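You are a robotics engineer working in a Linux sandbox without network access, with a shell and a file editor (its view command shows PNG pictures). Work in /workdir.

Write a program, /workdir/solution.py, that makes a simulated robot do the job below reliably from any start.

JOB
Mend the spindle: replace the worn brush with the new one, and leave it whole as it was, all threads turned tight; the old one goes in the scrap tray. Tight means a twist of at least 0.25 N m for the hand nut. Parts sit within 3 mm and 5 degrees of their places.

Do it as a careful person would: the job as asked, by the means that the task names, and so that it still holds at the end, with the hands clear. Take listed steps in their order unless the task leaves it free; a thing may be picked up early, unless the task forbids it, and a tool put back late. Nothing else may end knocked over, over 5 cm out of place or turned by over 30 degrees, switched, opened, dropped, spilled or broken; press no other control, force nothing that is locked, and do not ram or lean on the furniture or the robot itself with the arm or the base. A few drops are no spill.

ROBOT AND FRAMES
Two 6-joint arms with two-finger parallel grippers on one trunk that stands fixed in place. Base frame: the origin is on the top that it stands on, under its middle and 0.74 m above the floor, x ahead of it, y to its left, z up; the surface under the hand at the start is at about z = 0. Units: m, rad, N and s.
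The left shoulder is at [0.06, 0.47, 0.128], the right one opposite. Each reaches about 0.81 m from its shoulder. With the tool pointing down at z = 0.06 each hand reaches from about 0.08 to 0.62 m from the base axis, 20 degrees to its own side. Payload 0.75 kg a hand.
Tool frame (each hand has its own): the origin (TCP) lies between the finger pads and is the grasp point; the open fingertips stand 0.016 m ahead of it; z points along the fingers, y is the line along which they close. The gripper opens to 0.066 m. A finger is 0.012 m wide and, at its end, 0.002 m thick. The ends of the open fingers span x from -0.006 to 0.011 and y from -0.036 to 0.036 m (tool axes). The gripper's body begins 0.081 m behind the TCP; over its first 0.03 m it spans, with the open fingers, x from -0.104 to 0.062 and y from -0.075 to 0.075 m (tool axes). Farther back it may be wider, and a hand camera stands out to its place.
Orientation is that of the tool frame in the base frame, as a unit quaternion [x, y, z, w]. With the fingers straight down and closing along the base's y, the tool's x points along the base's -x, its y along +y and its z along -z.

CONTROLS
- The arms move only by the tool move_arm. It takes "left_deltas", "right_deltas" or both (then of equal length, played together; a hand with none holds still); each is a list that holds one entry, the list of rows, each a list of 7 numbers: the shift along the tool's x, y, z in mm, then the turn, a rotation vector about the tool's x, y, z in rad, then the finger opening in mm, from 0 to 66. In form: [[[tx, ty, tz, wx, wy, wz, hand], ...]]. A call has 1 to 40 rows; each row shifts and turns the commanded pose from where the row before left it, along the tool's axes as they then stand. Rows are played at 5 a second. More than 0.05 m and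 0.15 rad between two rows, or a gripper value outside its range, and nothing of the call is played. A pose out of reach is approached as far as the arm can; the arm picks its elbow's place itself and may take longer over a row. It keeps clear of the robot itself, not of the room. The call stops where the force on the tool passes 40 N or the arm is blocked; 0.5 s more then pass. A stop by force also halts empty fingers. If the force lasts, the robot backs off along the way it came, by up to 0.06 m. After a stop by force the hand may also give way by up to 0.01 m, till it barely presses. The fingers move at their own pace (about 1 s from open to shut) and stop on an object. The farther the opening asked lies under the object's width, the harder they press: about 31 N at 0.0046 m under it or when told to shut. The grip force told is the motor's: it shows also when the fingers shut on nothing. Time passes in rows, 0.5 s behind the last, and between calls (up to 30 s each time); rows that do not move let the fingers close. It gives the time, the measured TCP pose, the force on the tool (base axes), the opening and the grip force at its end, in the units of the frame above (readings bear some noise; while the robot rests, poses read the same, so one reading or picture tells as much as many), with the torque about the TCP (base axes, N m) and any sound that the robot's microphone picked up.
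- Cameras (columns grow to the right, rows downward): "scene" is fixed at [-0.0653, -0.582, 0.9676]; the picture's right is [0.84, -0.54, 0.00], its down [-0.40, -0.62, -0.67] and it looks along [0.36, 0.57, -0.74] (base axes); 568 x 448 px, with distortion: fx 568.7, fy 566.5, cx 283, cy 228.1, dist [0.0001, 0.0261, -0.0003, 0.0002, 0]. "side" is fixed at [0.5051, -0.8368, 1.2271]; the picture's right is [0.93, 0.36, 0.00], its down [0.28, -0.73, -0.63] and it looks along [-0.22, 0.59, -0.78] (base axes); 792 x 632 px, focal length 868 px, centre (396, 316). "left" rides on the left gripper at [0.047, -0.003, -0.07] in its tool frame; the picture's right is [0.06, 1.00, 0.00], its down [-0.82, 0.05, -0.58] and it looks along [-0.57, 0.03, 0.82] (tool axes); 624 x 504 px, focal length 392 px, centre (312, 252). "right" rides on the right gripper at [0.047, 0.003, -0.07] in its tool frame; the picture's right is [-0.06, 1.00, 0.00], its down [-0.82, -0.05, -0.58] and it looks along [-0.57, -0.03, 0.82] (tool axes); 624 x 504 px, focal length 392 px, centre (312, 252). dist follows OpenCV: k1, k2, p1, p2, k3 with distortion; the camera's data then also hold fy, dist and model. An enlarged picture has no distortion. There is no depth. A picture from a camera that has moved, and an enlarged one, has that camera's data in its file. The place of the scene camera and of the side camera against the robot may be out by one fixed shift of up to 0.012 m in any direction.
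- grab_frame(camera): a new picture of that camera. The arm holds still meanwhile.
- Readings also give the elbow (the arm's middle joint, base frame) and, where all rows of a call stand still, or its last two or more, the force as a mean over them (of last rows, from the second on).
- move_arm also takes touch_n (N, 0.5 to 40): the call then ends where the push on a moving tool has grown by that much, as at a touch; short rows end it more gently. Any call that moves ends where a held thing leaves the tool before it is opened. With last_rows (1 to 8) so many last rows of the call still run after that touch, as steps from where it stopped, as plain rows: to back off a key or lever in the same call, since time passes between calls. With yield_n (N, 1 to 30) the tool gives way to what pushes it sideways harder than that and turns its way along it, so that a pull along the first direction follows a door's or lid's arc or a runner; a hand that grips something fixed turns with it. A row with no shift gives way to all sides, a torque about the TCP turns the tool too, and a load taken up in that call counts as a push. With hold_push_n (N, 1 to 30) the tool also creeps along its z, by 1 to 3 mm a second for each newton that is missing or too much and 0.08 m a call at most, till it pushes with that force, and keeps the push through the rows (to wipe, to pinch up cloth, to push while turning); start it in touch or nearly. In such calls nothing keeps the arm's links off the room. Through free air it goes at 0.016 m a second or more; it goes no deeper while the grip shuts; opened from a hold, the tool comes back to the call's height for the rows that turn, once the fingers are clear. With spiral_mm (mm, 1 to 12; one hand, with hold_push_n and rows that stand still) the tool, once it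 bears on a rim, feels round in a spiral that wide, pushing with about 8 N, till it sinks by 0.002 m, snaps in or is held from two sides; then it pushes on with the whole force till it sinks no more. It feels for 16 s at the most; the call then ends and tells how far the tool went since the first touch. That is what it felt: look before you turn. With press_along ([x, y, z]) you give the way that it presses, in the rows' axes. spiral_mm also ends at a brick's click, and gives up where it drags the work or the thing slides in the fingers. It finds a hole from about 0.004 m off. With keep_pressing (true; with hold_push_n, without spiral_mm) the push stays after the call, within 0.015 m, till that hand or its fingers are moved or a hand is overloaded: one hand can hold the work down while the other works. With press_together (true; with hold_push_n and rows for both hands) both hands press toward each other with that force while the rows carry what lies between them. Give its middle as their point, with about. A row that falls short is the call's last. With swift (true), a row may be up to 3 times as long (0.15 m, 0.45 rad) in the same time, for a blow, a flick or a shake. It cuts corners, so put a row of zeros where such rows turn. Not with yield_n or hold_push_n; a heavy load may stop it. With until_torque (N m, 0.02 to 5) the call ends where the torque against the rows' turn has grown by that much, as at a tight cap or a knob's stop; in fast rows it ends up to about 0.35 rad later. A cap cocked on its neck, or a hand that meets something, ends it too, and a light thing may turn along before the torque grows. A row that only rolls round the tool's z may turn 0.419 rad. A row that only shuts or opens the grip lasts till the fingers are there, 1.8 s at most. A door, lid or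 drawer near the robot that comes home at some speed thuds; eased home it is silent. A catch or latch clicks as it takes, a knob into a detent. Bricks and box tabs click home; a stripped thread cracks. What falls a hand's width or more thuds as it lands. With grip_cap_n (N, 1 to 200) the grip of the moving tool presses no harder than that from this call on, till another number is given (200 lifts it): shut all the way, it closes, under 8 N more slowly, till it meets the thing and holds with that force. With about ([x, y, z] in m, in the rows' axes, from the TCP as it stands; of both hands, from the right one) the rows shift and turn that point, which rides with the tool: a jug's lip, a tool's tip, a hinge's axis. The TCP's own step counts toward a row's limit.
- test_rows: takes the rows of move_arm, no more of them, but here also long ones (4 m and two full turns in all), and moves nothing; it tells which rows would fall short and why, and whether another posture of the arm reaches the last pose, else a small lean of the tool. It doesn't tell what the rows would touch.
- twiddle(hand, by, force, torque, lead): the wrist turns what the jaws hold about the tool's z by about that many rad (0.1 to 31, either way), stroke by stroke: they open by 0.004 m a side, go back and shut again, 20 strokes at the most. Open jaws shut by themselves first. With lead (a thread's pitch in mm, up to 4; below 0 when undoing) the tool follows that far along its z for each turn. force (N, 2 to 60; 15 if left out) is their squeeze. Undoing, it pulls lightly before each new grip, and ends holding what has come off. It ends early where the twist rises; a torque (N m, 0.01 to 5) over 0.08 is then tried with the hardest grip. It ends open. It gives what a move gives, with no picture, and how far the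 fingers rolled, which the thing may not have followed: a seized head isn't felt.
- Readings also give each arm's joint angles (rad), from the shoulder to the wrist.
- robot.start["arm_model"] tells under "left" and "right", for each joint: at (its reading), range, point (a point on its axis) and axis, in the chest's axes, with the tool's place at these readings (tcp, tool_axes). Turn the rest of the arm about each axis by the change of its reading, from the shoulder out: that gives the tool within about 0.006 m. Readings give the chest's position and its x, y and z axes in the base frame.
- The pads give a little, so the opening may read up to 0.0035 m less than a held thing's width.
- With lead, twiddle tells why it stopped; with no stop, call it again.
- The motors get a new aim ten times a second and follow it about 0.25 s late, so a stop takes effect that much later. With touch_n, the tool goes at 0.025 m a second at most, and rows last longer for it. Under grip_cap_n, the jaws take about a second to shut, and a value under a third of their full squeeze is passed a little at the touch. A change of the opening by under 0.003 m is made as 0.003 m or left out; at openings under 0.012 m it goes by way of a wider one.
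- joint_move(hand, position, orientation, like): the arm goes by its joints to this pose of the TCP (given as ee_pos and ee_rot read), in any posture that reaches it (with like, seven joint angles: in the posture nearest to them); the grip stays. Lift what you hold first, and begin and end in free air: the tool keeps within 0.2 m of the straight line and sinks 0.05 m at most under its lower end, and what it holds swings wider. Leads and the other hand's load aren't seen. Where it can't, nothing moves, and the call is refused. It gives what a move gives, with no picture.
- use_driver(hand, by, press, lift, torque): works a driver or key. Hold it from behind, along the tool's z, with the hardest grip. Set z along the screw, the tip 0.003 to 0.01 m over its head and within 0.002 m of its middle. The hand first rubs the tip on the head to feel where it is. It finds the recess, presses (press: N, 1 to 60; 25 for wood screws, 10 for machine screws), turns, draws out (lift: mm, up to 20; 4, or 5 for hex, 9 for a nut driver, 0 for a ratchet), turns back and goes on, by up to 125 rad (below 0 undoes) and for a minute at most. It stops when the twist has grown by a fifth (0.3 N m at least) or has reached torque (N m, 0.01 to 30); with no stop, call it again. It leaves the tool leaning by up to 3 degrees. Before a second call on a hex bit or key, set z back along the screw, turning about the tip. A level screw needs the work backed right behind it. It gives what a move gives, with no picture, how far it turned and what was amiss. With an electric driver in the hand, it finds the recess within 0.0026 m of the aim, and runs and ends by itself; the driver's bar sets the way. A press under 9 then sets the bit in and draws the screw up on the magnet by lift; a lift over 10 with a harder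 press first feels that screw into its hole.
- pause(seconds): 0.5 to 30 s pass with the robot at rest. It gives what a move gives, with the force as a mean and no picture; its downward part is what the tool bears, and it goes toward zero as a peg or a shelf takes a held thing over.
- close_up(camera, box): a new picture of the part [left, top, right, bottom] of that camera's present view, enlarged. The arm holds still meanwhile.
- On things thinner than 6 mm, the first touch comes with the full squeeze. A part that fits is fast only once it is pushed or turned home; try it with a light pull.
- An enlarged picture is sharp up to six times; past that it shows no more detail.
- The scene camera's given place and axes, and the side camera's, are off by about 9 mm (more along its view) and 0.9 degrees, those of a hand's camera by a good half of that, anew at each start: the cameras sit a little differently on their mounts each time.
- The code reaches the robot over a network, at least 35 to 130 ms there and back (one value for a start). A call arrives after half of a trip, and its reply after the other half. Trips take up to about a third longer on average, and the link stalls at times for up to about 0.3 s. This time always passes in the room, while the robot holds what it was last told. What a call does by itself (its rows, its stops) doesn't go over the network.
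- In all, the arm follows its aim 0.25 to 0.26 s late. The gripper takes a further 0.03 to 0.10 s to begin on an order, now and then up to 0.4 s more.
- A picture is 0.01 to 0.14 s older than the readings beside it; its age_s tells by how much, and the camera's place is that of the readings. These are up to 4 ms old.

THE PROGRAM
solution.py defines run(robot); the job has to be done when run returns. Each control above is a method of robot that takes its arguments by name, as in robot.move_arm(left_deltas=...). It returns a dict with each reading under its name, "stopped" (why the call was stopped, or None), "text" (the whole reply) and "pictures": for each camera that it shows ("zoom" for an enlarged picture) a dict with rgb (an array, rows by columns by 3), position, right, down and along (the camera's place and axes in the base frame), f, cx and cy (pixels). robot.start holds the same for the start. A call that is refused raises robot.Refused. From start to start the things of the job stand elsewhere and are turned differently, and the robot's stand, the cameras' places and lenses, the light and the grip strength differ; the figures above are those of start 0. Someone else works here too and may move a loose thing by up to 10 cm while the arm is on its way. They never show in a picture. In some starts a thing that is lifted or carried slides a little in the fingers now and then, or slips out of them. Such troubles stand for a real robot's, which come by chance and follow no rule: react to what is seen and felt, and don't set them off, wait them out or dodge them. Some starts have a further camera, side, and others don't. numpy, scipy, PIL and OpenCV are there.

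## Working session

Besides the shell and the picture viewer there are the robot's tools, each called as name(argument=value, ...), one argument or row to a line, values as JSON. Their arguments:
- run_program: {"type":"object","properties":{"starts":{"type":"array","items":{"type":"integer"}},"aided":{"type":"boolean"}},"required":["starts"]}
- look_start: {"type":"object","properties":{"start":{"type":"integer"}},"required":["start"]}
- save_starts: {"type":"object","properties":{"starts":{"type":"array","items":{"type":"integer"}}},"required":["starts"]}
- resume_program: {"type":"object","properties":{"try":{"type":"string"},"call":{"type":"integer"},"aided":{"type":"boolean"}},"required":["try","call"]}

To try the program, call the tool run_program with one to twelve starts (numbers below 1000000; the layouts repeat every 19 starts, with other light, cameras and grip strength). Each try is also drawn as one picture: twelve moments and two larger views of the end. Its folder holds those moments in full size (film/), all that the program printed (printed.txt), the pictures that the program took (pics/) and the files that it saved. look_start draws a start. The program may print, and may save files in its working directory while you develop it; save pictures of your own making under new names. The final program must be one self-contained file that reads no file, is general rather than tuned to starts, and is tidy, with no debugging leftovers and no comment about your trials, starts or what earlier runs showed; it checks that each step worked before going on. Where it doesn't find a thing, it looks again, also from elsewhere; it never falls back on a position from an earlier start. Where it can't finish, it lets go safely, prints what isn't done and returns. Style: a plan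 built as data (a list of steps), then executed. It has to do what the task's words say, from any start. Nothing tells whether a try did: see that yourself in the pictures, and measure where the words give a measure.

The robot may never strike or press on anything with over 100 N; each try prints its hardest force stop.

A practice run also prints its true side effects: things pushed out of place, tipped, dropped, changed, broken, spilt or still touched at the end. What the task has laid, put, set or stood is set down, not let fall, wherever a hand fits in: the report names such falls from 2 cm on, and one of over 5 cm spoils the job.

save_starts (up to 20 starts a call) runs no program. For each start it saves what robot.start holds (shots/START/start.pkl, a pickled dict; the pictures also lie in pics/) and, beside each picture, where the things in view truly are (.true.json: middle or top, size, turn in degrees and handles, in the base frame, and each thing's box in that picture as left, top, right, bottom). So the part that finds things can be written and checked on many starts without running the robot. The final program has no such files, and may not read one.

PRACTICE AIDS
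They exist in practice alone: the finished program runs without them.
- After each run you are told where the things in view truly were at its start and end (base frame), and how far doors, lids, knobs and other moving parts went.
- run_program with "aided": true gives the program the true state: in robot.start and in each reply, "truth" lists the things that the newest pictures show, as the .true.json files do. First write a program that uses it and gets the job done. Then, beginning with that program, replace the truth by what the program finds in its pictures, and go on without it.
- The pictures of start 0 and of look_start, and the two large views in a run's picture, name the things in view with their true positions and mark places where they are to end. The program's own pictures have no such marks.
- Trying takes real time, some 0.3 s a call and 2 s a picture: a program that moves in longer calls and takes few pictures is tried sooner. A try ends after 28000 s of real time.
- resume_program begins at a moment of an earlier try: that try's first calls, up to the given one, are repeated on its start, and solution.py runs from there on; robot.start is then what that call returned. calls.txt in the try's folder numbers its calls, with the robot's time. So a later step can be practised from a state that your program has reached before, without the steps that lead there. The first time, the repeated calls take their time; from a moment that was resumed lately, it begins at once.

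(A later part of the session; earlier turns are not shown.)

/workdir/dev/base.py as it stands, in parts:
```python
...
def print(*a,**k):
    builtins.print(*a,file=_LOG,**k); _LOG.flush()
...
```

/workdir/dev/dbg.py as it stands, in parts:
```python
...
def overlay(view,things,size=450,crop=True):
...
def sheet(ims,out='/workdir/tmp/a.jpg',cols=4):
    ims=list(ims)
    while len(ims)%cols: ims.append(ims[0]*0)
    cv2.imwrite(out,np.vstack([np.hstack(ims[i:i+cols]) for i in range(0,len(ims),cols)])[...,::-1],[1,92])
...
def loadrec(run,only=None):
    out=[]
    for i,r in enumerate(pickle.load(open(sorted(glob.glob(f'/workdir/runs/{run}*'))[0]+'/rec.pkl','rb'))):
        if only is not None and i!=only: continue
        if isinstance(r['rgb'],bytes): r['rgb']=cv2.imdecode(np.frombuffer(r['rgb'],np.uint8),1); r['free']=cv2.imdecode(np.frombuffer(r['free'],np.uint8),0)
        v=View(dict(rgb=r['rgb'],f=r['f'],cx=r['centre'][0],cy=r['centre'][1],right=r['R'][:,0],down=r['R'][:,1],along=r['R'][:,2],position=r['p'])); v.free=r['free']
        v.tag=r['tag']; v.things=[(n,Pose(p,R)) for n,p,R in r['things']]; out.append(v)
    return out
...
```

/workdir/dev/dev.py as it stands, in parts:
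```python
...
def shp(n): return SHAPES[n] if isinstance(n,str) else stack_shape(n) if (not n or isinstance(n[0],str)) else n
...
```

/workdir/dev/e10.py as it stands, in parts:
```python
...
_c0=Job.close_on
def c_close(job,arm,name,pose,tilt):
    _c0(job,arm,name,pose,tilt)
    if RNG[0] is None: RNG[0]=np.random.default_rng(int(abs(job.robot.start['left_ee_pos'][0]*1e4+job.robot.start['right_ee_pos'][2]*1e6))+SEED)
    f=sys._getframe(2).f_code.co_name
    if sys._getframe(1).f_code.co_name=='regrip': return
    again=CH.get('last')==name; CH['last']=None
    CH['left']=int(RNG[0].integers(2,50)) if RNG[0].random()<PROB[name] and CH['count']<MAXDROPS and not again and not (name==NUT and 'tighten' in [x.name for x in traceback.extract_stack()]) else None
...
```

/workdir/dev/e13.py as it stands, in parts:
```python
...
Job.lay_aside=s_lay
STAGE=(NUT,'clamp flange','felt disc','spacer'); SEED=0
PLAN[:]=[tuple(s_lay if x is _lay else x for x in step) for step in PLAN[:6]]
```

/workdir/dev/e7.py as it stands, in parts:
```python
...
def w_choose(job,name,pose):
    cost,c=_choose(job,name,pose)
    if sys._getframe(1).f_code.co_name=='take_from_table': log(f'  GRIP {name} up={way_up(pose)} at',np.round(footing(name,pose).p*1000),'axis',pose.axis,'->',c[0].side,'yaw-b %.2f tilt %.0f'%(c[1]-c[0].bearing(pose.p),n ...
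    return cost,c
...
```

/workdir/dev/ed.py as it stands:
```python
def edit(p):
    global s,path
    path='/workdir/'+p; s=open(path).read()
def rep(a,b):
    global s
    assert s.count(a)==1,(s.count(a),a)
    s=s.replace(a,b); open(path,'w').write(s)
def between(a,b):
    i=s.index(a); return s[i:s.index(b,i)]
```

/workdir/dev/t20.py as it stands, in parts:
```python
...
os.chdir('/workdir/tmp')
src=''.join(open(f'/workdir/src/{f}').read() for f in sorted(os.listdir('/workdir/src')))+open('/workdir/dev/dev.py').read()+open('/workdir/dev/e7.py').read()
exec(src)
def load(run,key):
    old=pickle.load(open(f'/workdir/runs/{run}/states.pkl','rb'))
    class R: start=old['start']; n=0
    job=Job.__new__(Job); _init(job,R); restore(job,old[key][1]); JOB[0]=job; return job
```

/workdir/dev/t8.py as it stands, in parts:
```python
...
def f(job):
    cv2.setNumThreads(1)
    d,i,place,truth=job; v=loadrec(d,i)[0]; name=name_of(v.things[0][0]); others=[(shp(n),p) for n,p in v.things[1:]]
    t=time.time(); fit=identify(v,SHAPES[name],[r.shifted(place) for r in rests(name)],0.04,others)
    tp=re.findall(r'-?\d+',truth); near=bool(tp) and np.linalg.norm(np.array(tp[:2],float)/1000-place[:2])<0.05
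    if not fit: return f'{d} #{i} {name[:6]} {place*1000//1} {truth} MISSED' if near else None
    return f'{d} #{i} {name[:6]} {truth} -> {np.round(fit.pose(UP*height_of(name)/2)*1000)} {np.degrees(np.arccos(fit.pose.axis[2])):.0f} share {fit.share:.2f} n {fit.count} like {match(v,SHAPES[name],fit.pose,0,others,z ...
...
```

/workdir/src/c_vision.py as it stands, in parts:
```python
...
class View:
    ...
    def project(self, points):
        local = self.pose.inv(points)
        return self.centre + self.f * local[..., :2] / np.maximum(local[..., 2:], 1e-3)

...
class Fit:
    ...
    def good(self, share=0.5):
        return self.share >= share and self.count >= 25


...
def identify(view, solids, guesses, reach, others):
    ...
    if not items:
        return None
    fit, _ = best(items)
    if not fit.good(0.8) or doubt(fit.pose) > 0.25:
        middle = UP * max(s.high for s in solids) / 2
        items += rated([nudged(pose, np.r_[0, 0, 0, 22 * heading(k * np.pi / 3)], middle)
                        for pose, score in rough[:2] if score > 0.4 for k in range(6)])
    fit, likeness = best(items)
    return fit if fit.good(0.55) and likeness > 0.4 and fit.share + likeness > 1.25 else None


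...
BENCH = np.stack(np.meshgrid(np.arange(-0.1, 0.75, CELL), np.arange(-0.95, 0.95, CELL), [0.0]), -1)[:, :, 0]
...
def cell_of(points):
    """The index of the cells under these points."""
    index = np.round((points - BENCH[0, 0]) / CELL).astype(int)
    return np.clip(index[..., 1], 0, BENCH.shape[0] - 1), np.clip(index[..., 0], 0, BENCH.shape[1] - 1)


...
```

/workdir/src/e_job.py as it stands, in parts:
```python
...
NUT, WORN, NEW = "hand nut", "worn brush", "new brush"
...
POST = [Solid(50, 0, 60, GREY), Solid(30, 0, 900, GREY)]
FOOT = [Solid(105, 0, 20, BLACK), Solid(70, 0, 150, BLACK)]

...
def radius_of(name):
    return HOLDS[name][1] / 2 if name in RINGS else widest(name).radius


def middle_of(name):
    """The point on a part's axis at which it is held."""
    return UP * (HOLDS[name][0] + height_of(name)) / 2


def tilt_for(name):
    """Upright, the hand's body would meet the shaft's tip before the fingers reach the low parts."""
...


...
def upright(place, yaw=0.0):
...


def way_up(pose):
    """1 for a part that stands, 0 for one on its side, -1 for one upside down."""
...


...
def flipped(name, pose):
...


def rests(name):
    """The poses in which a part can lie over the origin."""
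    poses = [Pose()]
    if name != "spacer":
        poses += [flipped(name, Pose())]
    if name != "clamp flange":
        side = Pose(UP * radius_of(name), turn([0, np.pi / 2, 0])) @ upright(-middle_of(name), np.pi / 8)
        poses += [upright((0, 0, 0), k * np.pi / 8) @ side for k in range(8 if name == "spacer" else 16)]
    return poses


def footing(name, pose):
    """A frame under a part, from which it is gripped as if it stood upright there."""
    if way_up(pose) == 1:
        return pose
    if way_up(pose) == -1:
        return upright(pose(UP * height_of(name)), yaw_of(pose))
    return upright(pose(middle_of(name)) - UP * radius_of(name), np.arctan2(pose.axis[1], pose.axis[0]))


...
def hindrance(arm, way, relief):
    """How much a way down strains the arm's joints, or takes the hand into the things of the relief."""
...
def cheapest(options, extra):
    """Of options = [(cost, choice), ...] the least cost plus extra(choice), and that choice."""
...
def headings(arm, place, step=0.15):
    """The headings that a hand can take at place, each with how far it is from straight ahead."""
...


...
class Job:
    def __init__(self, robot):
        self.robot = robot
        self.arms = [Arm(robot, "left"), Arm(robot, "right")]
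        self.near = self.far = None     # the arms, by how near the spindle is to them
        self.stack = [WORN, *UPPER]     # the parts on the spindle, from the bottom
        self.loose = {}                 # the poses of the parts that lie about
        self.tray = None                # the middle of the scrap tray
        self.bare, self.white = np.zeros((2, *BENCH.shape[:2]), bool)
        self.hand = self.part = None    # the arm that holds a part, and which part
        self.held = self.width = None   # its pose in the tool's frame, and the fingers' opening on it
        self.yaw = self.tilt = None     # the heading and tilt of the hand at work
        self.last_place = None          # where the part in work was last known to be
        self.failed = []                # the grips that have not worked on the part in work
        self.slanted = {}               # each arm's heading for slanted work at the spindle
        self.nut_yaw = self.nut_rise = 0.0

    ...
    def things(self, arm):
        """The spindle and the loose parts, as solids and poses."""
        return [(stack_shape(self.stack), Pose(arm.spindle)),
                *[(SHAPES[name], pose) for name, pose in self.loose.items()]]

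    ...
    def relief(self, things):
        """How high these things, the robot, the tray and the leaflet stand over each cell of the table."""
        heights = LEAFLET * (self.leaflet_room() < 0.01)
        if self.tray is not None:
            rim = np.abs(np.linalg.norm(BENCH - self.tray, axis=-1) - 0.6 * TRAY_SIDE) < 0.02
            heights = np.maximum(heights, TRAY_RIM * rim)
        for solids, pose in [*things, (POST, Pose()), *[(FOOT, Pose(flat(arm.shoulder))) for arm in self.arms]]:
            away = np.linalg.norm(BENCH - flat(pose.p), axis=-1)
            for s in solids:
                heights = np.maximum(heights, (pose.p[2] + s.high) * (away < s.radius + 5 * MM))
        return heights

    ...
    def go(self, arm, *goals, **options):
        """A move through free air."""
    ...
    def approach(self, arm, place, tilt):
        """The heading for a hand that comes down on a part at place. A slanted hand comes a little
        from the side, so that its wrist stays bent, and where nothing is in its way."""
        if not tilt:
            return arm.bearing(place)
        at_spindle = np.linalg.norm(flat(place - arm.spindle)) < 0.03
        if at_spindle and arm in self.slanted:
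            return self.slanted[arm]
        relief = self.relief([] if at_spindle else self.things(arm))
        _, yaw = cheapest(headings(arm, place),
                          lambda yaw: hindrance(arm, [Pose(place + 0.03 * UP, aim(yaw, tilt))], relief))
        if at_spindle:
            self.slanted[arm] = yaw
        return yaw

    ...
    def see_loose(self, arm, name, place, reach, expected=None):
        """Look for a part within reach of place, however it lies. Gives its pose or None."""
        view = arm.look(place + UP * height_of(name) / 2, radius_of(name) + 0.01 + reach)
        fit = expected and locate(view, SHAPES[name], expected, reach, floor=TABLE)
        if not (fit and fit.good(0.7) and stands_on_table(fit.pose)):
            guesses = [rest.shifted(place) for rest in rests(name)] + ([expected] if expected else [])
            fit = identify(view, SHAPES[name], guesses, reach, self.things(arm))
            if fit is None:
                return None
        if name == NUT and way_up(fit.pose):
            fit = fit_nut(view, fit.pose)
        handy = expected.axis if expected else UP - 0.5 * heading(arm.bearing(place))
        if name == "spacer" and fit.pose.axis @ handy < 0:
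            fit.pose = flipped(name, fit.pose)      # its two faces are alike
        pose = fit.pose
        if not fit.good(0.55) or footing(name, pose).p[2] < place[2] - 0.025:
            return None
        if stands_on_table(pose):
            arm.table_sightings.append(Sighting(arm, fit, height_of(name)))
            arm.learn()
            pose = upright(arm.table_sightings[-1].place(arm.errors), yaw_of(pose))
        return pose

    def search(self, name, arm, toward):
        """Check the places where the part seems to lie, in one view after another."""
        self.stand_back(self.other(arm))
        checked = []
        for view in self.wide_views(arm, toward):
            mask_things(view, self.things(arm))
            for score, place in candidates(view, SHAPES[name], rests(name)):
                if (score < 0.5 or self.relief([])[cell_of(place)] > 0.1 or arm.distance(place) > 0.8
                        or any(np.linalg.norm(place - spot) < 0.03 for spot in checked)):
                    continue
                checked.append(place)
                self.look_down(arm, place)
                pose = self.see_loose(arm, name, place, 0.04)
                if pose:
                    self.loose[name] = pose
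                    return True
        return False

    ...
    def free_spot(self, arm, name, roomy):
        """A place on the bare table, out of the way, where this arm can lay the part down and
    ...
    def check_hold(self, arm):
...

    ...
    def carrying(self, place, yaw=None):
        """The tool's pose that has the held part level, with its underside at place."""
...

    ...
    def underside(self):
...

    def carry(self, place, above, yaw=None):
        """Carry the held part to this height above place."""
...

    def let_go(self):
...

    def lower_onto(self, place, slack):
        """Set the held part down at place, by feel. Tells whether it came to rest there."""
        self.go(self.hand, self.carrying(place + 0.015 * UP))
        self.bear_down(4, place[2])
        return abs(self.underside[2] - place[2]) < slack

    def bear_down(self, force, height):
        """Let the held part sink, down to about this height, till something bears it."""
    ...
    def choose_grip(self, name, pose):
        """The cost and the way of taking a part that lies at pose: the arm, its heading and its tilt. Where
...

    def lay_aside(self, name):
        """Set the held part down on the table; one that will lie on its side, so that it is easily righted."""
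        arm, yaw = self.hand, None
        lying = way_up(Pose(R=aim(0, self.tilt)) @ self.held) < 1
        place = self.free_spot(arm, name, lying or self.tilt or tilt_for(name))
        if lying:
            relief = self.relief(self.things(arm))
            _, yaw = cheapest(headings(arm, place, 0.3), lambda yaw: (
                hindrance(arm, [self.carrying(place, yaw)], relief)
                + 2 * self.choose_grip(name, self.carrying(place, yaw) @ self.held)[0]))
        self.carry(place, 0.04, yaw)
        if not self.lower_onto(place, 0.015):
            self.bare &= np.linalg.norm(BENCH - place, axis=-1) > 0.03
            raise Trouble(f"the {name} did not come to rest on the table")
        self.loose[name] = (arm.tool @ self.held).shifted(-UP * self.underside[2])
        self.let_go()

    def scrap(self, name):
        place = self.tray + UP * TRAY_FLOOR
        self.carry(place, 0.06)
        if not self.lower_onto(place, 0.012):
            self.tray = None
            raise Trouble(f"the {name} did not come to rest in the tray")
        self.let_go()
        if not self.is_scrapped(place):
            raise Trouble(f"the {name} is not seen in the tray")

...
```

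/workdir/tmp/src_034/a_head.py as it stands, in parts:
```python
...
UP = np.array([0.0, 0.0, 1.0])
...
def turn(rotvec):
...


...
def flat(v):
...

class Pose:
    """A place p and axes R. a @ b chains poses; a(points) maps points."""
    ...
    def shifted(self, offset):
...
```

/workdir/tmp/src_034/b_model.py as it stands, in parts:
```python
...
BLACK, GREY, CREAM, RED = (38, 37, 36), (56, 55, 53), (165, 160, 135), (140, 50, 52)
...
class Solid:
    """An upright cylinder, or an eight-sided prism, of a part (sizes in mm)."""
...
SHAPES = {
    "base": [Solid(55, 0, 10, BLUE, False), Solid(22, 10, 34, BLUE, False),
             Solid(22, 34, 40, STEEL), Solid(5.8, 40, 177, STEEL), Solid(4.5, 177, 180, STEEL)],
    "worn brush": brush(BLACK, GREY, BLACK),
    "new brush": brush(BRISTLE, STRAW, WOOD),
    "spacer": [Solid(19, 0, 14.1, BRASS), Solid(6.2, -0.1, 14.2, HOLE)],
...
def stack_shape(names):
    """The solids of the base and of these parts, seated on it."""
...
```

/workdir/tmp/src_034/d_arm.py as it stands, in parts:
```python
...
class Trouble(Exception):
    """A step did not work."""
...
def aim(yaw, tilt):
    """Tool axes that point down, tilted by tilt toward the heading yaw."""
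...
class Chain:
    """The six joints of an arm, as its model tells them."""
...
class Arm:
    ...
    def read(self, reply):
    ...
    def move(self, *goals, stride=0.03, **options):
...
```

```bash
cd /workdir && cat dev/e10.py dev/dev.py dev/lg.sh dev/vr.py
```

```text
# chaos: drop held parts at random moments
RNG=[None]; CH=dict(left=None,count=0)
PROB={NUT:0.6,'spacer':0.4,'clamp flange':0.35,'cotton mop':0.2,'felt disc':0.2,WORN:0.3,NEW:0.3}; MAXDROPS=5
def truth_of(job,name):
    for cam in ('scene','side','left','right'):
        try: t=tru(job.robot.grab_frame(camera=cam),name)
        except job.robot.Refused: continue
        if t: return [round(v*1000) for v in t['centre']],t.get('tilt')
_c0=Job.close_on
def c_close(job,arm,name,pose,tilt):
    _c0(job,arm,name,pose,tilt)
    if RNG[0] is None: RNG[0]=np.random.default_rng(int(abs(job.robot.start['left_ee_pos'][0]*1e4+job.robot.start['right_ee_pos'][2]*1e6))+SEED)
    f=sys._getframe(2).f_code.co_name
    if sys._getframe(1).f_code.co_name=='regrip': return
    again=CH.get('last')==name; CH['last']=None
    CH['left']=int(RNG[0].integers(2,50)) if RNG[0].random()<PROB[name] and CH['count']<MAXDROPS and not again and not (name==NUT and 'tighten' in [x.name for x in traceback.extract_stack()]) else None
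Job.close_on=c_close
_p1=Arm.play
def c_play(self,rows,**o):
    J=JOB[0]; stack=[x.name for x in traceback.extract_stack()]
    if J and J.hand is self and CH['left'] is not None and not o and ('travel' in stack or 'draw_off' in stack or 'take_from_table' in stack) and 'go' in stack:
        k=CH['left']; CH['left']-=len(rows)
        if CH['left']<0:
            CH['left']=None; CH['count']+=1; CH['last']=J.part
            w=J.width*1000+7
            _p1(self,[list(r) for r in rows[:max(0,k-2)]]+[list(r[:6])+[w] for r in rows[max(0,k-2):k+1]]+[[0]*6+[w]]*2)
            at=np.round(J.underside*1000); _p1(self,self.still(1)); J.robot.pause(seconds=1.5)
            msg=f'DROP {J.part} at {at} -> {truth_of(J,J.part)}'; log(msg); builtins.print(msg)
            return 'slipped'
    return _p1(self,rows,**o)
Arm.play=c_play
SEED=1

import builtins, pickle, sys, os, traceback
np.set_printoptions(precision=2, suppress=True, linewidth=200)
_LOG=open('log.txt','w'); REC=[]; CLOCK=[0]; JOB=[None]; MOVES=[]; ARMS={}; TRUTH={}
def log(*a):
    builtins.print(*a,file=_LOG); _LOG.flush()
def tru(r,name):
    for t in r.get('truth',[]):
        if t['name']==name and 'centre' in t: return t
def extra(r): return ' | '.join(l for l in r['text'].split('\n') if not l.startswith(('left','right','chest','clock')))
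def show(A,tag=''):
    p=A.tool.p*1000
    J=JOB[0]
    if J and J.hand is A: p=J.underside*1000; tag+='*'
    if A.spindle_sightings and np.linalg.norm(flat(A.tool.p-A.spindle))<0.03: p=p-flat(A.shaft())*1000; tag+='@S'
    log(f"  {A.side[0].upper()} {tag:22s} t={A.reply['clock']:.0f} p={np.round(p,1)} F={np.round(A.force,0)} Tz={A.torque[2]:.2f} o={A.opening*1000:.1f} q={A.joints[3:]} {A.reply['stopped'] or ''}")
def rec(tag,view,things=()):
    REC.append(dict(tag=tag,rgb=cv2.imencode('.jpg',view.rgb,[1,96])[1].tobytes(),f=view.f,centre=view.centre,p=view.pose.p,R=view.pose.R,free=cv2.imencode('.png',view.free)[1].tobytes(),things=[([(s.radius/MM,s.low/MM,s.high/MM,s.colour,s.crisp,s.sides) for s in (shp(n))],p.p,p.R) for n,p in things]))
    return len(REC)-1
def shp(n): return SHAPES[n] if isinstance(n,str) else stack_shape(n) if (not n or isinstance(n[0],str)) else n
def dump():
    pickle.dump(REC,open('rec.pkl','wb'))
def caller(skip=('play','move','settle','grip','wrapped','locate','w_play','w_locate','w_track','w_move','go','press','c_play')):
    f=sys._getframe(2); via=[]
    while f.f_code.co_name in skip or f.f_code.co_name.startswith('<'):
        if f.f_code.co_name in('settle','grip'): via.append(f.f_code.co_name)
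        f=f.f_back
    return ' '.join([f.f_code.co_name]+via)
FULL=['worn brush','spacer','felt disc','cotton mop','clamp flange','hand nut']
_play=Arm.play
def w_play(self,rows,**o):
    ARMS[self.side]=self; r=_play(self,rows,**o); show(self,caller()); CLOCK[0]+=1
    if any(k in o for k in('spiral_mm','until_torque','hold_push_n')) or 'sound' in self.reply['text'] or 'heard' in self.reply['text']: log('      ',extra(self.reply)[:300])
    return r
Arm.play=w_play
_locate=locate; _track=track; _depth=[0]
def note(view,solids,fit,guess,others,tag):
    i=rec(tag+' %.2f'%fit.share,view,[(solids,fit.pose),*others])
    log(f"  #{i} {tag} share={fit.share:.2f} n={fit.count} p={np.round(fit.pose.p*1000,1)} d={np.round((fit.pose.p-guess.p)*1000,1)} lean={np.degrees(fit.pose.axis[:2])} sp={np.round(fit.spread[:5],1)}")
def w_locate(view,solids,guess,reach,others=(),floor=None):
    _depth[0]+=1
    try: fit=_locate(view,solids,guess,reach,others,floor)
    finally: _depth[0]-=1
    if not _depth[0]: note(view,solids,fit,guess,others,caller())
    return fit
_read=Arm.read
def w_read(self,reply):
    self.reply=reply; self.force=np.array(reply.get(f"{self.side}_mean force",reply[f"{self.side}_ft_force"])); return _read(self,reply)
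Arm.read=w_read
def w_track(view,solids,pose,shift,lean,others=(),reach=2.5):
    fit=_track(view,solids,pose,shift,lean,others,reach)
    if not _depth[0]: note(view,solids,fit,pose,others,caller())
    return fit
locate=w_locate; track=w_track

_move=Arm.move
def w_move(self,*goals,**o):
    P=self.trace(goals,o.get('stride',0.03)); s0=self.drag; s1=self.rows(P)[1]; n=CLOCK[0]
    r=_move(self,*goals,**o); MOVES.append(dict(side=self.side,P=P,s0=s0,s1=s1,q=self.joints,n=n,held=JOB[0].hand is self,stopped=r)); e=(self.tool.p-goals[-1].p)*1000
    _LOG.seek(_LOG.tell()-1); log(' miss',np.round(e,1),'%.1f'%np.degrees(np.linalg.norm(rotvec(self.tool.R.T@goals[-1].R)))); return r
Arm.move=w_move
#!/bin/bash
# lg.sh run from to [width]
sed -n "/$2/,/$3/p" /workdir/runs/$1/log.txt | grep -v '^ *$' | sed 's/ q=\[[^]]*\]//; s/  */ /g; s/\[ /[/g; s/ \]/]/g; s/ sp=.*//' | cut -c1-${4:-170}
exec(open('/workdir/dev/dbg.py').read())
# vr.py run size cols [index ranges or tag substrings]
vs=loadrec(sys.argv[1]); size=int(sys.argv[2]); cols=int(sys.argv[3]); sel=sys.argv[4:]
def want(i,v):
    for s in sel:
        if s[0].isdigit():
            a,_,b=s.partition('-')
            if int(a)<=i<=int(b or a): return True
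        elif s in v.tag: return True
    return not sel
ims=[]
for i,v in enumerate(vs):
    if not want(i,v): continue
    im=overlay(v,[(shp(n),p) for n,p in v.things],size)
    cv2.putText(im,f'{i} {v.tag}',(3,14),0,0.5,(255,255,0),1,cv2.LINE_AA); ims.append(im)
sheet(ims,cols=cols); print(len(ims),'of',len(vs))
```

```bash
cd /workdir && for r in 040_start7 040_start0 040_start3 040_start18; do echo == $r; grep -E 'DROP|identify' runs/$r/log.txt | sed 's/  */ /g; s/ sp=.*//' | cut -c1-150 | head -14; done; python3 dev/vr.py 040_start7 380 4 identify
```

```text
== 040_start7
 #4 identify like=0.79 up=1.00 share=0.72 n=161 p=[ 317.3 -258.6 12.7] d=[-3.9 -2.7 12.7] lean=[-0.16 -0.37]
DROP hand nut -> ([187, 474, 11], 0, 127)
 #14 identify like=0.07 up=1.00 share=0.00 n=0 p=[ 73.2 860.8 0. ] d=[0. 0. 0.] lean=[0. 0.]
 #15 identify like=0.34 up=1.00 share=0.00 n=0 p=[190.2 478.8 0. ] d=[0. 0. 0.] lean=[0. 0.]
 #16 identify like=0.01 up=1.00 share=0.00 n=0 p=[676.6 614.4 0. ] d=[0. 0. 0.] lean=[0. 0.]
 #17 identify like=0.08 up=1.00 share=0.00 n=0 p=[151.9 519.3 0. ] d=[0. 0. 0.] lean=[0. 0.]
 #18 identify like=0.05 up=1.00 share=0.00 n=0 p=[132.6 552.4 0. ] d=[0. 0. 0.] lean=[0. 0.]
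 #19 identify like=0.09 up=1.00 share=0.00 n=0 p=[154.8 432.7 0. ] d=[0. 0. 0.] lean=[0. 0.]
 #20 identify like=0.01 up=1.00 share=0.00 n=0 p=[717.2 521.8 0. ] d=[0. 0. 0.] lean=[0. 0.]
 #21 identify like=-0.01 up=1.00 share=0.00 n=0 p=[604. 314.9 0. ] d=[0. 0. 0.] lean=[0. 0.]
 #22 identify like=0.03 up=1.00 share=0.00 n=0 p=[300. 859.3 0. ] d=[0. 0. 0.] lean=[0. 0.]
 #23 identify like=0.05 up=1.00 share=0.00 n=0 p=[376.1 858.8 0. ] d=[0. 0. 0.] lean=[0. 0.]
 #24 identify like=0.12 up=1.00 share=0.00 n=0 p=[ 31.5 568.4 0. ] d=[0. 0. 0.] lean=[0. 0.]
 #25 identify like=0.13 up=1.00 share=0.00 n=0 p=[ 420.6 -203.2 0. ] d=[0. 0. 0.] lean=[0. 0.]
== 040_start0
 #4 identify like=0.78 up=1.00 share=0.84 n=189 p=[ 179.3 -144.9 8.7] d=[-2.4 -4.1 8.7] lean=[ 0.13 -0.05]
DROP hand nut -> ([240, 506, 11], 180, 184)
 #14 identify like=0.83 up=-1.00 share=0.87 n=146 p=[241.5 504. 25.3] d=[-0.8 -0.4 25.3] lean=[ 0.63 -0.3 ]
 #19 identify like=0.84 up=-1.00 share=1.00 n=166 p=[241.3 504.2 21. ] d=[-0.4 0.3 16.3] lean=[ 0.17 -0.24]
 #24 identify like=0.82 up=-1.00 share=0.85 n=182 p=[188.2 3. 20.7] d=[-3.1 0.3 20.7] lean=[0. 0.13]
 #29 identify like=0.78 up=0.00 share=0.93 n=141 p=[327.9 658. 20.3] d=[ 3.8 7.9 20.3] lean=[-20.94 -53.33]
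DROP clamp flange -> ([183, 484, 29], 74, 124)
 #37 identify like=0.48 up=1.00 share=0.00 n=0 p=[136.3 440.8 0. ] d=[0. 0. 0.] lean=[0. 0.]
 #38 identify like=0.12 up=1.00 share=0.00 n=0 p=[ 145.8 -498.2 0. ] d=[0. 0. 0.] lean=[0. 0.]
 #39 identify like=0.01 up=1.00 share=0.00 n=0 p=[ 125.4 -602.9 0. ] d=[0. 0. 0.] lean=[0. 0.]
 #40 identify like=0.45 up=1.00 share=0.00 n=0 p=[136.9 441.3 0. ] d=[0. 0. 0.] lean=[0. 0.]
 #41 identify like=0.07 up=1.00 share=0.00 n=0 p=[ 145.7 -498.1 0. ] d=[0. 0. 0.] lean=[0. 0.]
 #42 identify like=0.01 up=1.00 share=0.00 n=0 p=[ 126.6 -603.1 0. ] d=[0. 0. 0.] lean=[0. 0.]
 #43 identify like=0.45 up=1.00 share=0.00 n=0 p=[136.7 440.4 0. ] d=[0. 0. 0.] lean=[0. 0.]
== 040_start3
 #4 identify like=0.80 up=1.00 share=0.86 n=193 p=[ 277.4 -197.4 12.2] d=[-3.2 -4.1 12.2] lean=[-0.11 0.24]
DROP hand nut -> ([189, 514, 11], 0, 136)
 #14 identify like=0.48 up=0.99 share=0.95 n=151 p=[175.3 513.8 3.7] d=[ -6.7 -11.1 3.7] lean=[8.14 1.61]
DROP clamp flange -> ([167, 546, 29], 71, 131)
== 040_start18
 #4 identify like=0.79 up=1.00 share=0.82 n=184 p=[210.5 -89.4 10.3] d=[-1.4 -3.6 10.3] lean=[ 0.04 -0.69]
DROP hand nut -> ([347, 410, 11], 180, 293)
 #14 identify like=0.86 up=-1.00 share=0.88 n=226 p=[346.8 411.9 24.4] d=[-1.6 -1.2 24.4] lean=[ 0.44 -0.35]
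 #19 identify like=0.76 up=-1.00 share=0.84 n=177 p=[348.3 413.6 21.1] d=[ 1.3 1.8 17.3] lean=[0.06 0.02]
 #24 identify like=0.78 up=0.00 share=0.89 n=136 p=[386. 528.7 19.8] d=[ 6.9 5.5 19.8] lean=[-41.63 -39.36]
DROP clamp flange -> ([188, 490, 29], 62, 130)
 #32 identify like=0.03 up=1.00 share=0.00 n=0 p=[717.7 914.9 0. ] d=[0. 0. 0.] lean=[0. 0.]
 #33 identify like=0.13 up=1.00 share=0.00 n=0 p=[ -88.8 -199.8 0. ] d=[0. 0. 0.] lean=[0. 0.]
 #34 identify like=-0.04 up=1.00 share=0.00 n=0 p=[ 122.7 -648.7 0. ] d=[0. 0. 0.] lean=[0. 0.]
 #35 identify like=0.02 up=1.00 share=0.00 n=0 p=[724.2 914.3 0. ] d=[0. 0. 0.] lean=[0. 0.]
 #36 identify like=-0.00 up=1.00 share=0.00 n=0 p=[ 123.1 -649.6 0. ] d=[0. 0. 0.] lean=[0. 0.]
 #37 identify like=0.03 up=1.00 share=0.00 n=0 p=[710.1 914.6 0. ] d=[0. 0. 0.] lean=[0. 0.]
 #38 identify like=-0.02 up=1.00 share=0.00 n=0 p=[ 123.8 -648.8 0. ] d=[0. 0. 0.] lean=[0. 0.]
 #39 identify like=0.02 up=1.00 share=0.00 n=0 p=[719.9 914.5 0. ] d=[0. 0. 0.] lean=[0. 0.]
77 of 97
```

View /workdir/tmp/a.jpg

```text
read_image /workdir/tmp/a.jpg failed: ret.returncode=1, ret.stderr=b'convert: the picture is 1520x7600 pixels; each side may be at most 4096\n'
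```

```bash
cd /workdir && python3 dev/vr.py 040_start7 380 4 14-25
```

```text
12 of 97
```

View /workdir/tmp/a.jpg

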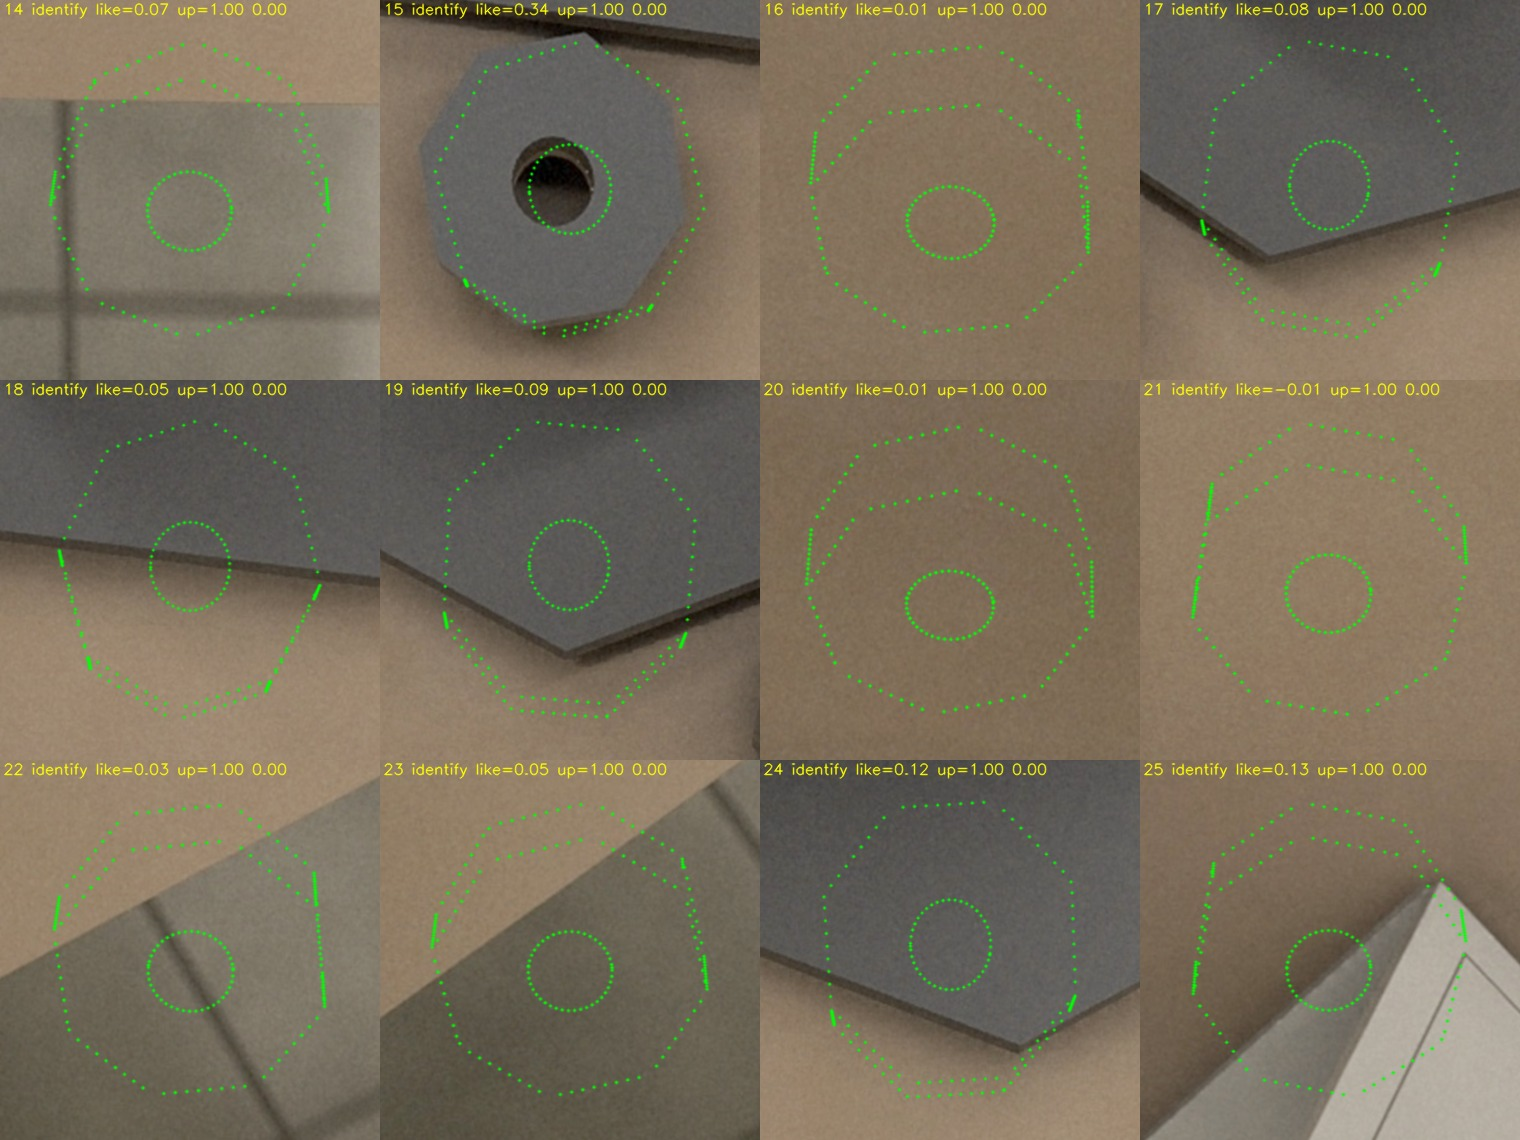

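```bash
cd /workdir && cat > dev/t21.py <<'E'
exec(open('/workdir/dev/dbg.py').read())
vs=loadrec('040_start7')
st=pickle.load(open('runs/040_start7/states.pkl','rb'))['start']
sh={s:Chain(st['arm_model'][s],np.array(st['chest position'])).points for s in('left','right')}
print(sh)
PL=[Solid(float(sys.argv[1]),0,float(sys.argv[2]),GREY,sides=8),Solid(70,0,150,BLACK)]
ims=[]
for i in [15,17,18,19,24]+[i for i,v in enumerate(vs) if i>25 and 'identify' in v.tag and np.linalg.norm(flat(v.things[0][1].p-sh['right'][1]))<0.16][:3]:
    v=vs[i]; s='left' if v.things[0][1].p[1]>0 else 'right'
    P=upright(flat(sh[s][0]),np.pi/8)
    ims.append(overlay(v,[(PL,P)],380,False))
sheet(ims)
v=vs[15]; px=v.project(np.array([0.187,0.474+0.013,0.02])).astype(int); print(v.rgb[px[1]-3:px[1]+3,px[0]-3:px[0]+3].mean((0,1)))
for q in ([0.25,0.474,0],[0.14,0.474,0.02]):
    px=v.project(np.array(q)).astype(int); print(px,v.rgb[px[1]-3:px[1]+3,px[0]-3:px[0]+3].mean((0,1)))
E
python3 dev/t21.py 110 20
```

```text
{'left': array([[0.06, 0.47, 0.08],
       [0.06, 0.47, 0.13],
       [0.15, 0.31, 0.38],
       [0.23, 0.17, 0.48],
       [0.27, 0.09, 0.53],
       [0.27, 0.09, 0.43]]), 'right': array([[ 0.06, -0.47,  0.08],
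       [ 0.06, -0.47,  0.13],
       [ 0.12, -0.37,  0.41],
       [ 0.21, -0.22,  0.49],
       [ 0.25, -0.14,  0.53],
       [ 0.25, -0.14,  0.43]])}
[72.31 72.08 68.92]
[267 459] [139.75 114.64  88.86]
[314  18] [56.92 55.5  53.69]
```

View /workdir/tmp/a.jpg

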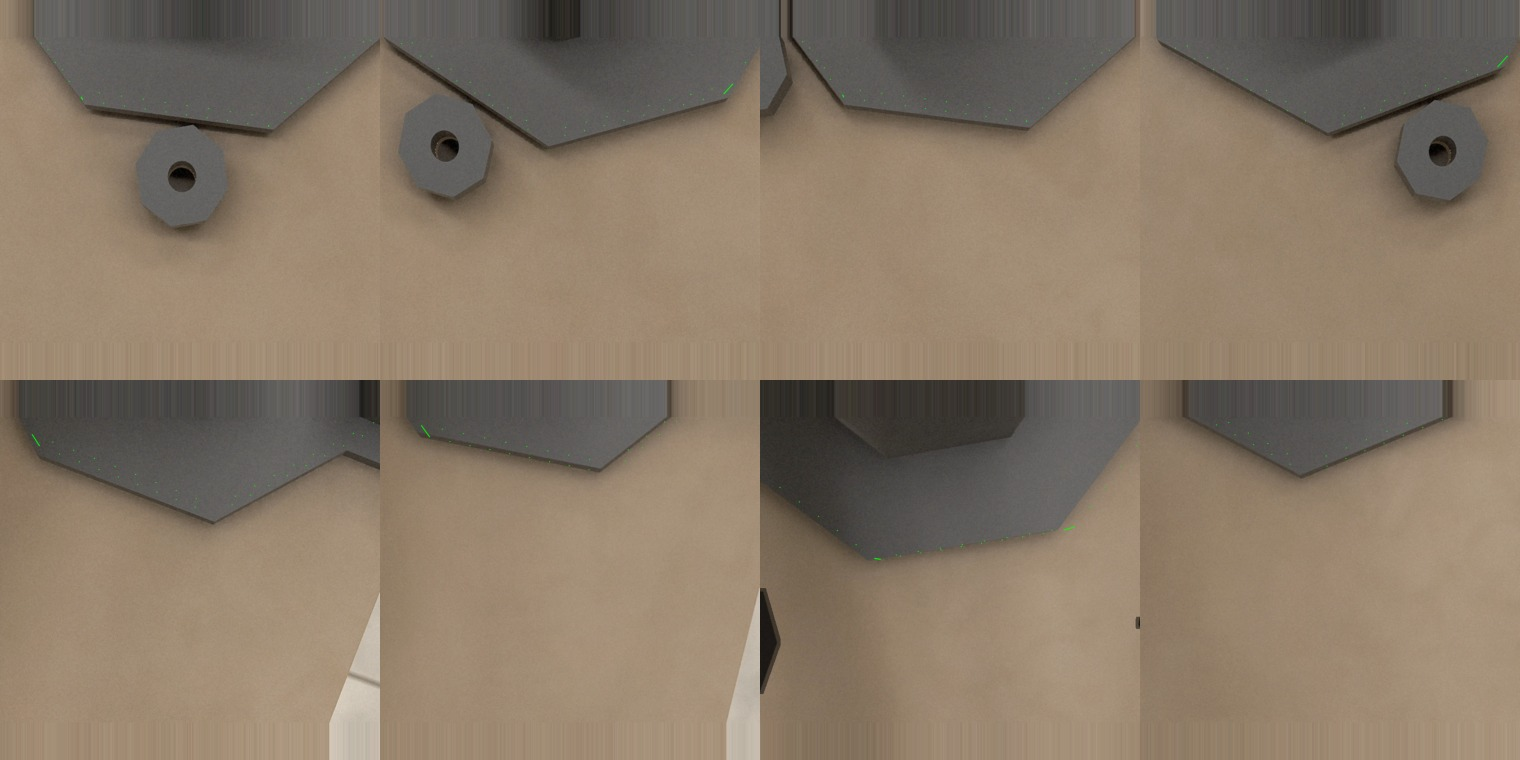

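```bash
cd /workdir && cp -r src tmp/src_040 && cat > tmp/p.py <<'E'
exec(open('/workdir/dev/ed.py').read())
edit('src/e_job.py')
rep('FOOT = [Solid(105, 0, 20, BLACK), Solid(70, 0, 150, BLACK)]','FOOT = [Solid(114, 0, 20, GREY, sides=8), Solid(70, 0, 150, BLACK)]')
rep('''        self.near = self.far = None     # the arms''','''        self.body = [(POST, Pose()), *[(FOOT, upright(flat(arm.shoulder), np.pi / 8)) for arm in self.arms]]
        self.near = self.far = None     # the arms''')
rep('''        """The spindle and the loose parts, as solids and poses."""
        return [(stack_shape(self.stack), Pose(arm.spindle)),
                *[(SHAPES[name], pose) for name, pose in self.loose.items()]]''','''        """The spindle, the loose parts and the robot's body, as solids and poses."""
        return [(stack_shape(self.stack), Pose(arm.spindle)),
                *[(SHAPES[name], pose) for name, pose in self.loose.items()], *self.body]''')
rep('"""How high these things, the robot, the tray and the leaflet stand','"""How high these things, the tray and the leaflet stand')
rep('for solids, pose in [*things, (POST, Pose()), *[(FOOT, Pose(flat(arm.shoulder))) for arm in self.arms]]:','for solids, pose in things:')
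rep('self.relief([] if at_spindle else self.things(arm))','self.relief(self.body if at_spindle else self.things(arm))')
rep('self.relief([])[cell_of(place)]','self.relief(self.body)[cell_of(place)]')
rep('if not fit.good(0.55) or footing(name, pose).p[2] < place[2] - 0.025:','if not fit.good(0.55) or not -0.025 < footing(name, pose).p[2] - place[2] < 0.055:')
rep(between('    poses = [Pose()]\n','\n\ndef footing'),'''    side = Pose(UP * radius_of(name), turn([0, np.pi / 2, 0])) @ upright(-middle_of(name), np.pi / 8)
    sides = [upright((0, 0, 0), k * np.pi / 8) @ side for k in range(16)]
    return [Pose(), *sides[:8]] if name == "spacer" else [Pose(), flipped(name, Pose()), *sides]
''')
rep('''        self.go(self.hand, self.carrying(place + 0.015 * UP))
        self.bear_down(4, place[2])''','''        self.hand.move(self.carrying(place + 0.015 * UP), touch_n=20)
        self.check_hold(self.hand)
        self.bear_down(4, place[2])''')
rep(between('    def lay_aside(self, name):','    def scrap(self'),'''    def resting_place(self, name):
        """A place for the held part, and the hand's heading there. A part that will lie on its side is
        laid so that it is easily righted."""
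        arm = self.hand
        lying = way_up(Pose(R=aim(0, self.tilt)) @ self.held) < 1
        place = self.free_spot(arm, name, lying or self.tilt or tilt_for(name))
        if not lying:
            return place, None
        relief = self.relief(self.things(arm))
        _, yaw = cheapest(headings(arm, place, 0.3), lambda yaw: (
            hindrance(arm, [self.carrying(place, yaw)], relief)
            + 2 * self.choose_grip(name, self.carrying(place, yaw) @ self.held)[0]))
        return place, yaw

    def lay_aside(self, name):
        """Set the held part down on the table. If it touches too early at two places, it has turned in the
        fingers; it is left standing on the second, to be looked at anew."""
        for _ in range(2):
            place, yaw = self.resting_place(name)
            self.carry(place, 0.04, yaw)
            if self.lower_onto(place, 0.015):
                self.loose[name] = (self.hand.tool @ self.held).shifted(-UP * self.underside[2])
                self.let_go()
                return
            self.bare &= np.linalg.norm(BENCH - place, axis=-1) > 0.03
        self.let_go()
        raise Trouble(f"the {name} did not come to rest as it should")

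''')
edit('dev/t8.py')
rep("others=[(shp(n),p) for n,p in v.things[1:]]","others=[(shp(n),p) for n,p in v.things[1:]]+([(FOOT,upright((0.06,y,0),np.pi/8)) for y in(.47,-.47)] if int(d[:3])<=40 else [])")
E
python3 tmp/p.py && time python3 dev/t8.py '040_start7' '040_start0' 040_start3 040_start5 2>&1 | tail -40
```

```text
58 7
040_start7 #15 hand n ([187, 474, 11], 0, 127) -> [189. 476.  14.] 6 share 0.96 n 156 like 0.42 6s
040_start0 #14 hand n ([240, 506, 11], 180, 184) -> [242. 504.  15.] 179 share 0.81 n 137 like 0.83 7s
040_start3 #14 hand n ([189, 514, 11], 0, 136) -> [177. 513.  14.] 8 share 0.96 n 151 like 0.46 6s
040_start5 #14 hand n ([191, 508, 11], 180, 136) -> [184. 508.  16.] 176 share 0.88 n 208 like 0.80 5s
040_start5 #19 hand n ([191, 508, 11], 180, 136) -> [183. 507.  11.] 180 share 1.00 n 155 like 0.85 4s
040_start5 #37 clamp  ([189, 477, 28], 54, 129) -> [191. 476.  12.] 0 share 0.93 n 178 like 0.83 4s
040_start5 #50 spacer ([277, 413, 7], 180, 224) -> [267. 412.  20.] 179 share 0.97 n 154 like 0.92 11s
040_start7 #43 hand n ([187, 474, 11], 0, 127) -> [ -70. -105.  104.] 104 share 0.79 n 119 like 0.54 20s
040_start7 #50 hand n ([187, 474, 11], 0, 127) -> [-90. 420. -11.] 91 share 0.60 n 106 like 0.73 19s
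040_start7 #78 hand n ([187, 474, 11], 0, 127) -> [341. 114. -81.] 96 share 0.64 n 70 like 0.63 19s
040_start0 #24 hand n ([240, 506, 11], 180, 184) -> [188.   3.  10.] 180 share 0.85 n 181 like 0.83 7s
040_start5 #24 hand n ([191, 508, 11], 180, 136) -> [381. 475.  11.] 180 share 0.87 n 214 like 0.83 5s
real	1m27.868s
user	2m50.762s
sys	0m0.203s
```

```bash
cd /workdir && cat > tmp/p.py <<'E'
exec(open('/workdir/dev/ed.py').read())
edit('src/c_vision.py')
rep('likeness > 0.4 and','likeness > 0.3 and')
edit('dev/e13.py')
rep("STAGE=(NUT,'clamp flange','felt disc','spacer')","STAGE=(NUT,'clamp flange','spacer')")
edit('dev/e10.py')
rep("def c_close(job,arm,name,pose,tilt):\n    _c0(job,arm,name,pose,tilt)","def c_close(job,arm,name,pose,tilt,*a):\n    _c0(job,arm,name,pose,tilt,*a)")
edit('dev/e7.py')
rep("=='take_from_table'","=='pick_up'")
E
python3 tmp/p.py && dev/mk.sh dev/e7.py dev/e13.py
```

```text
(no output)
```

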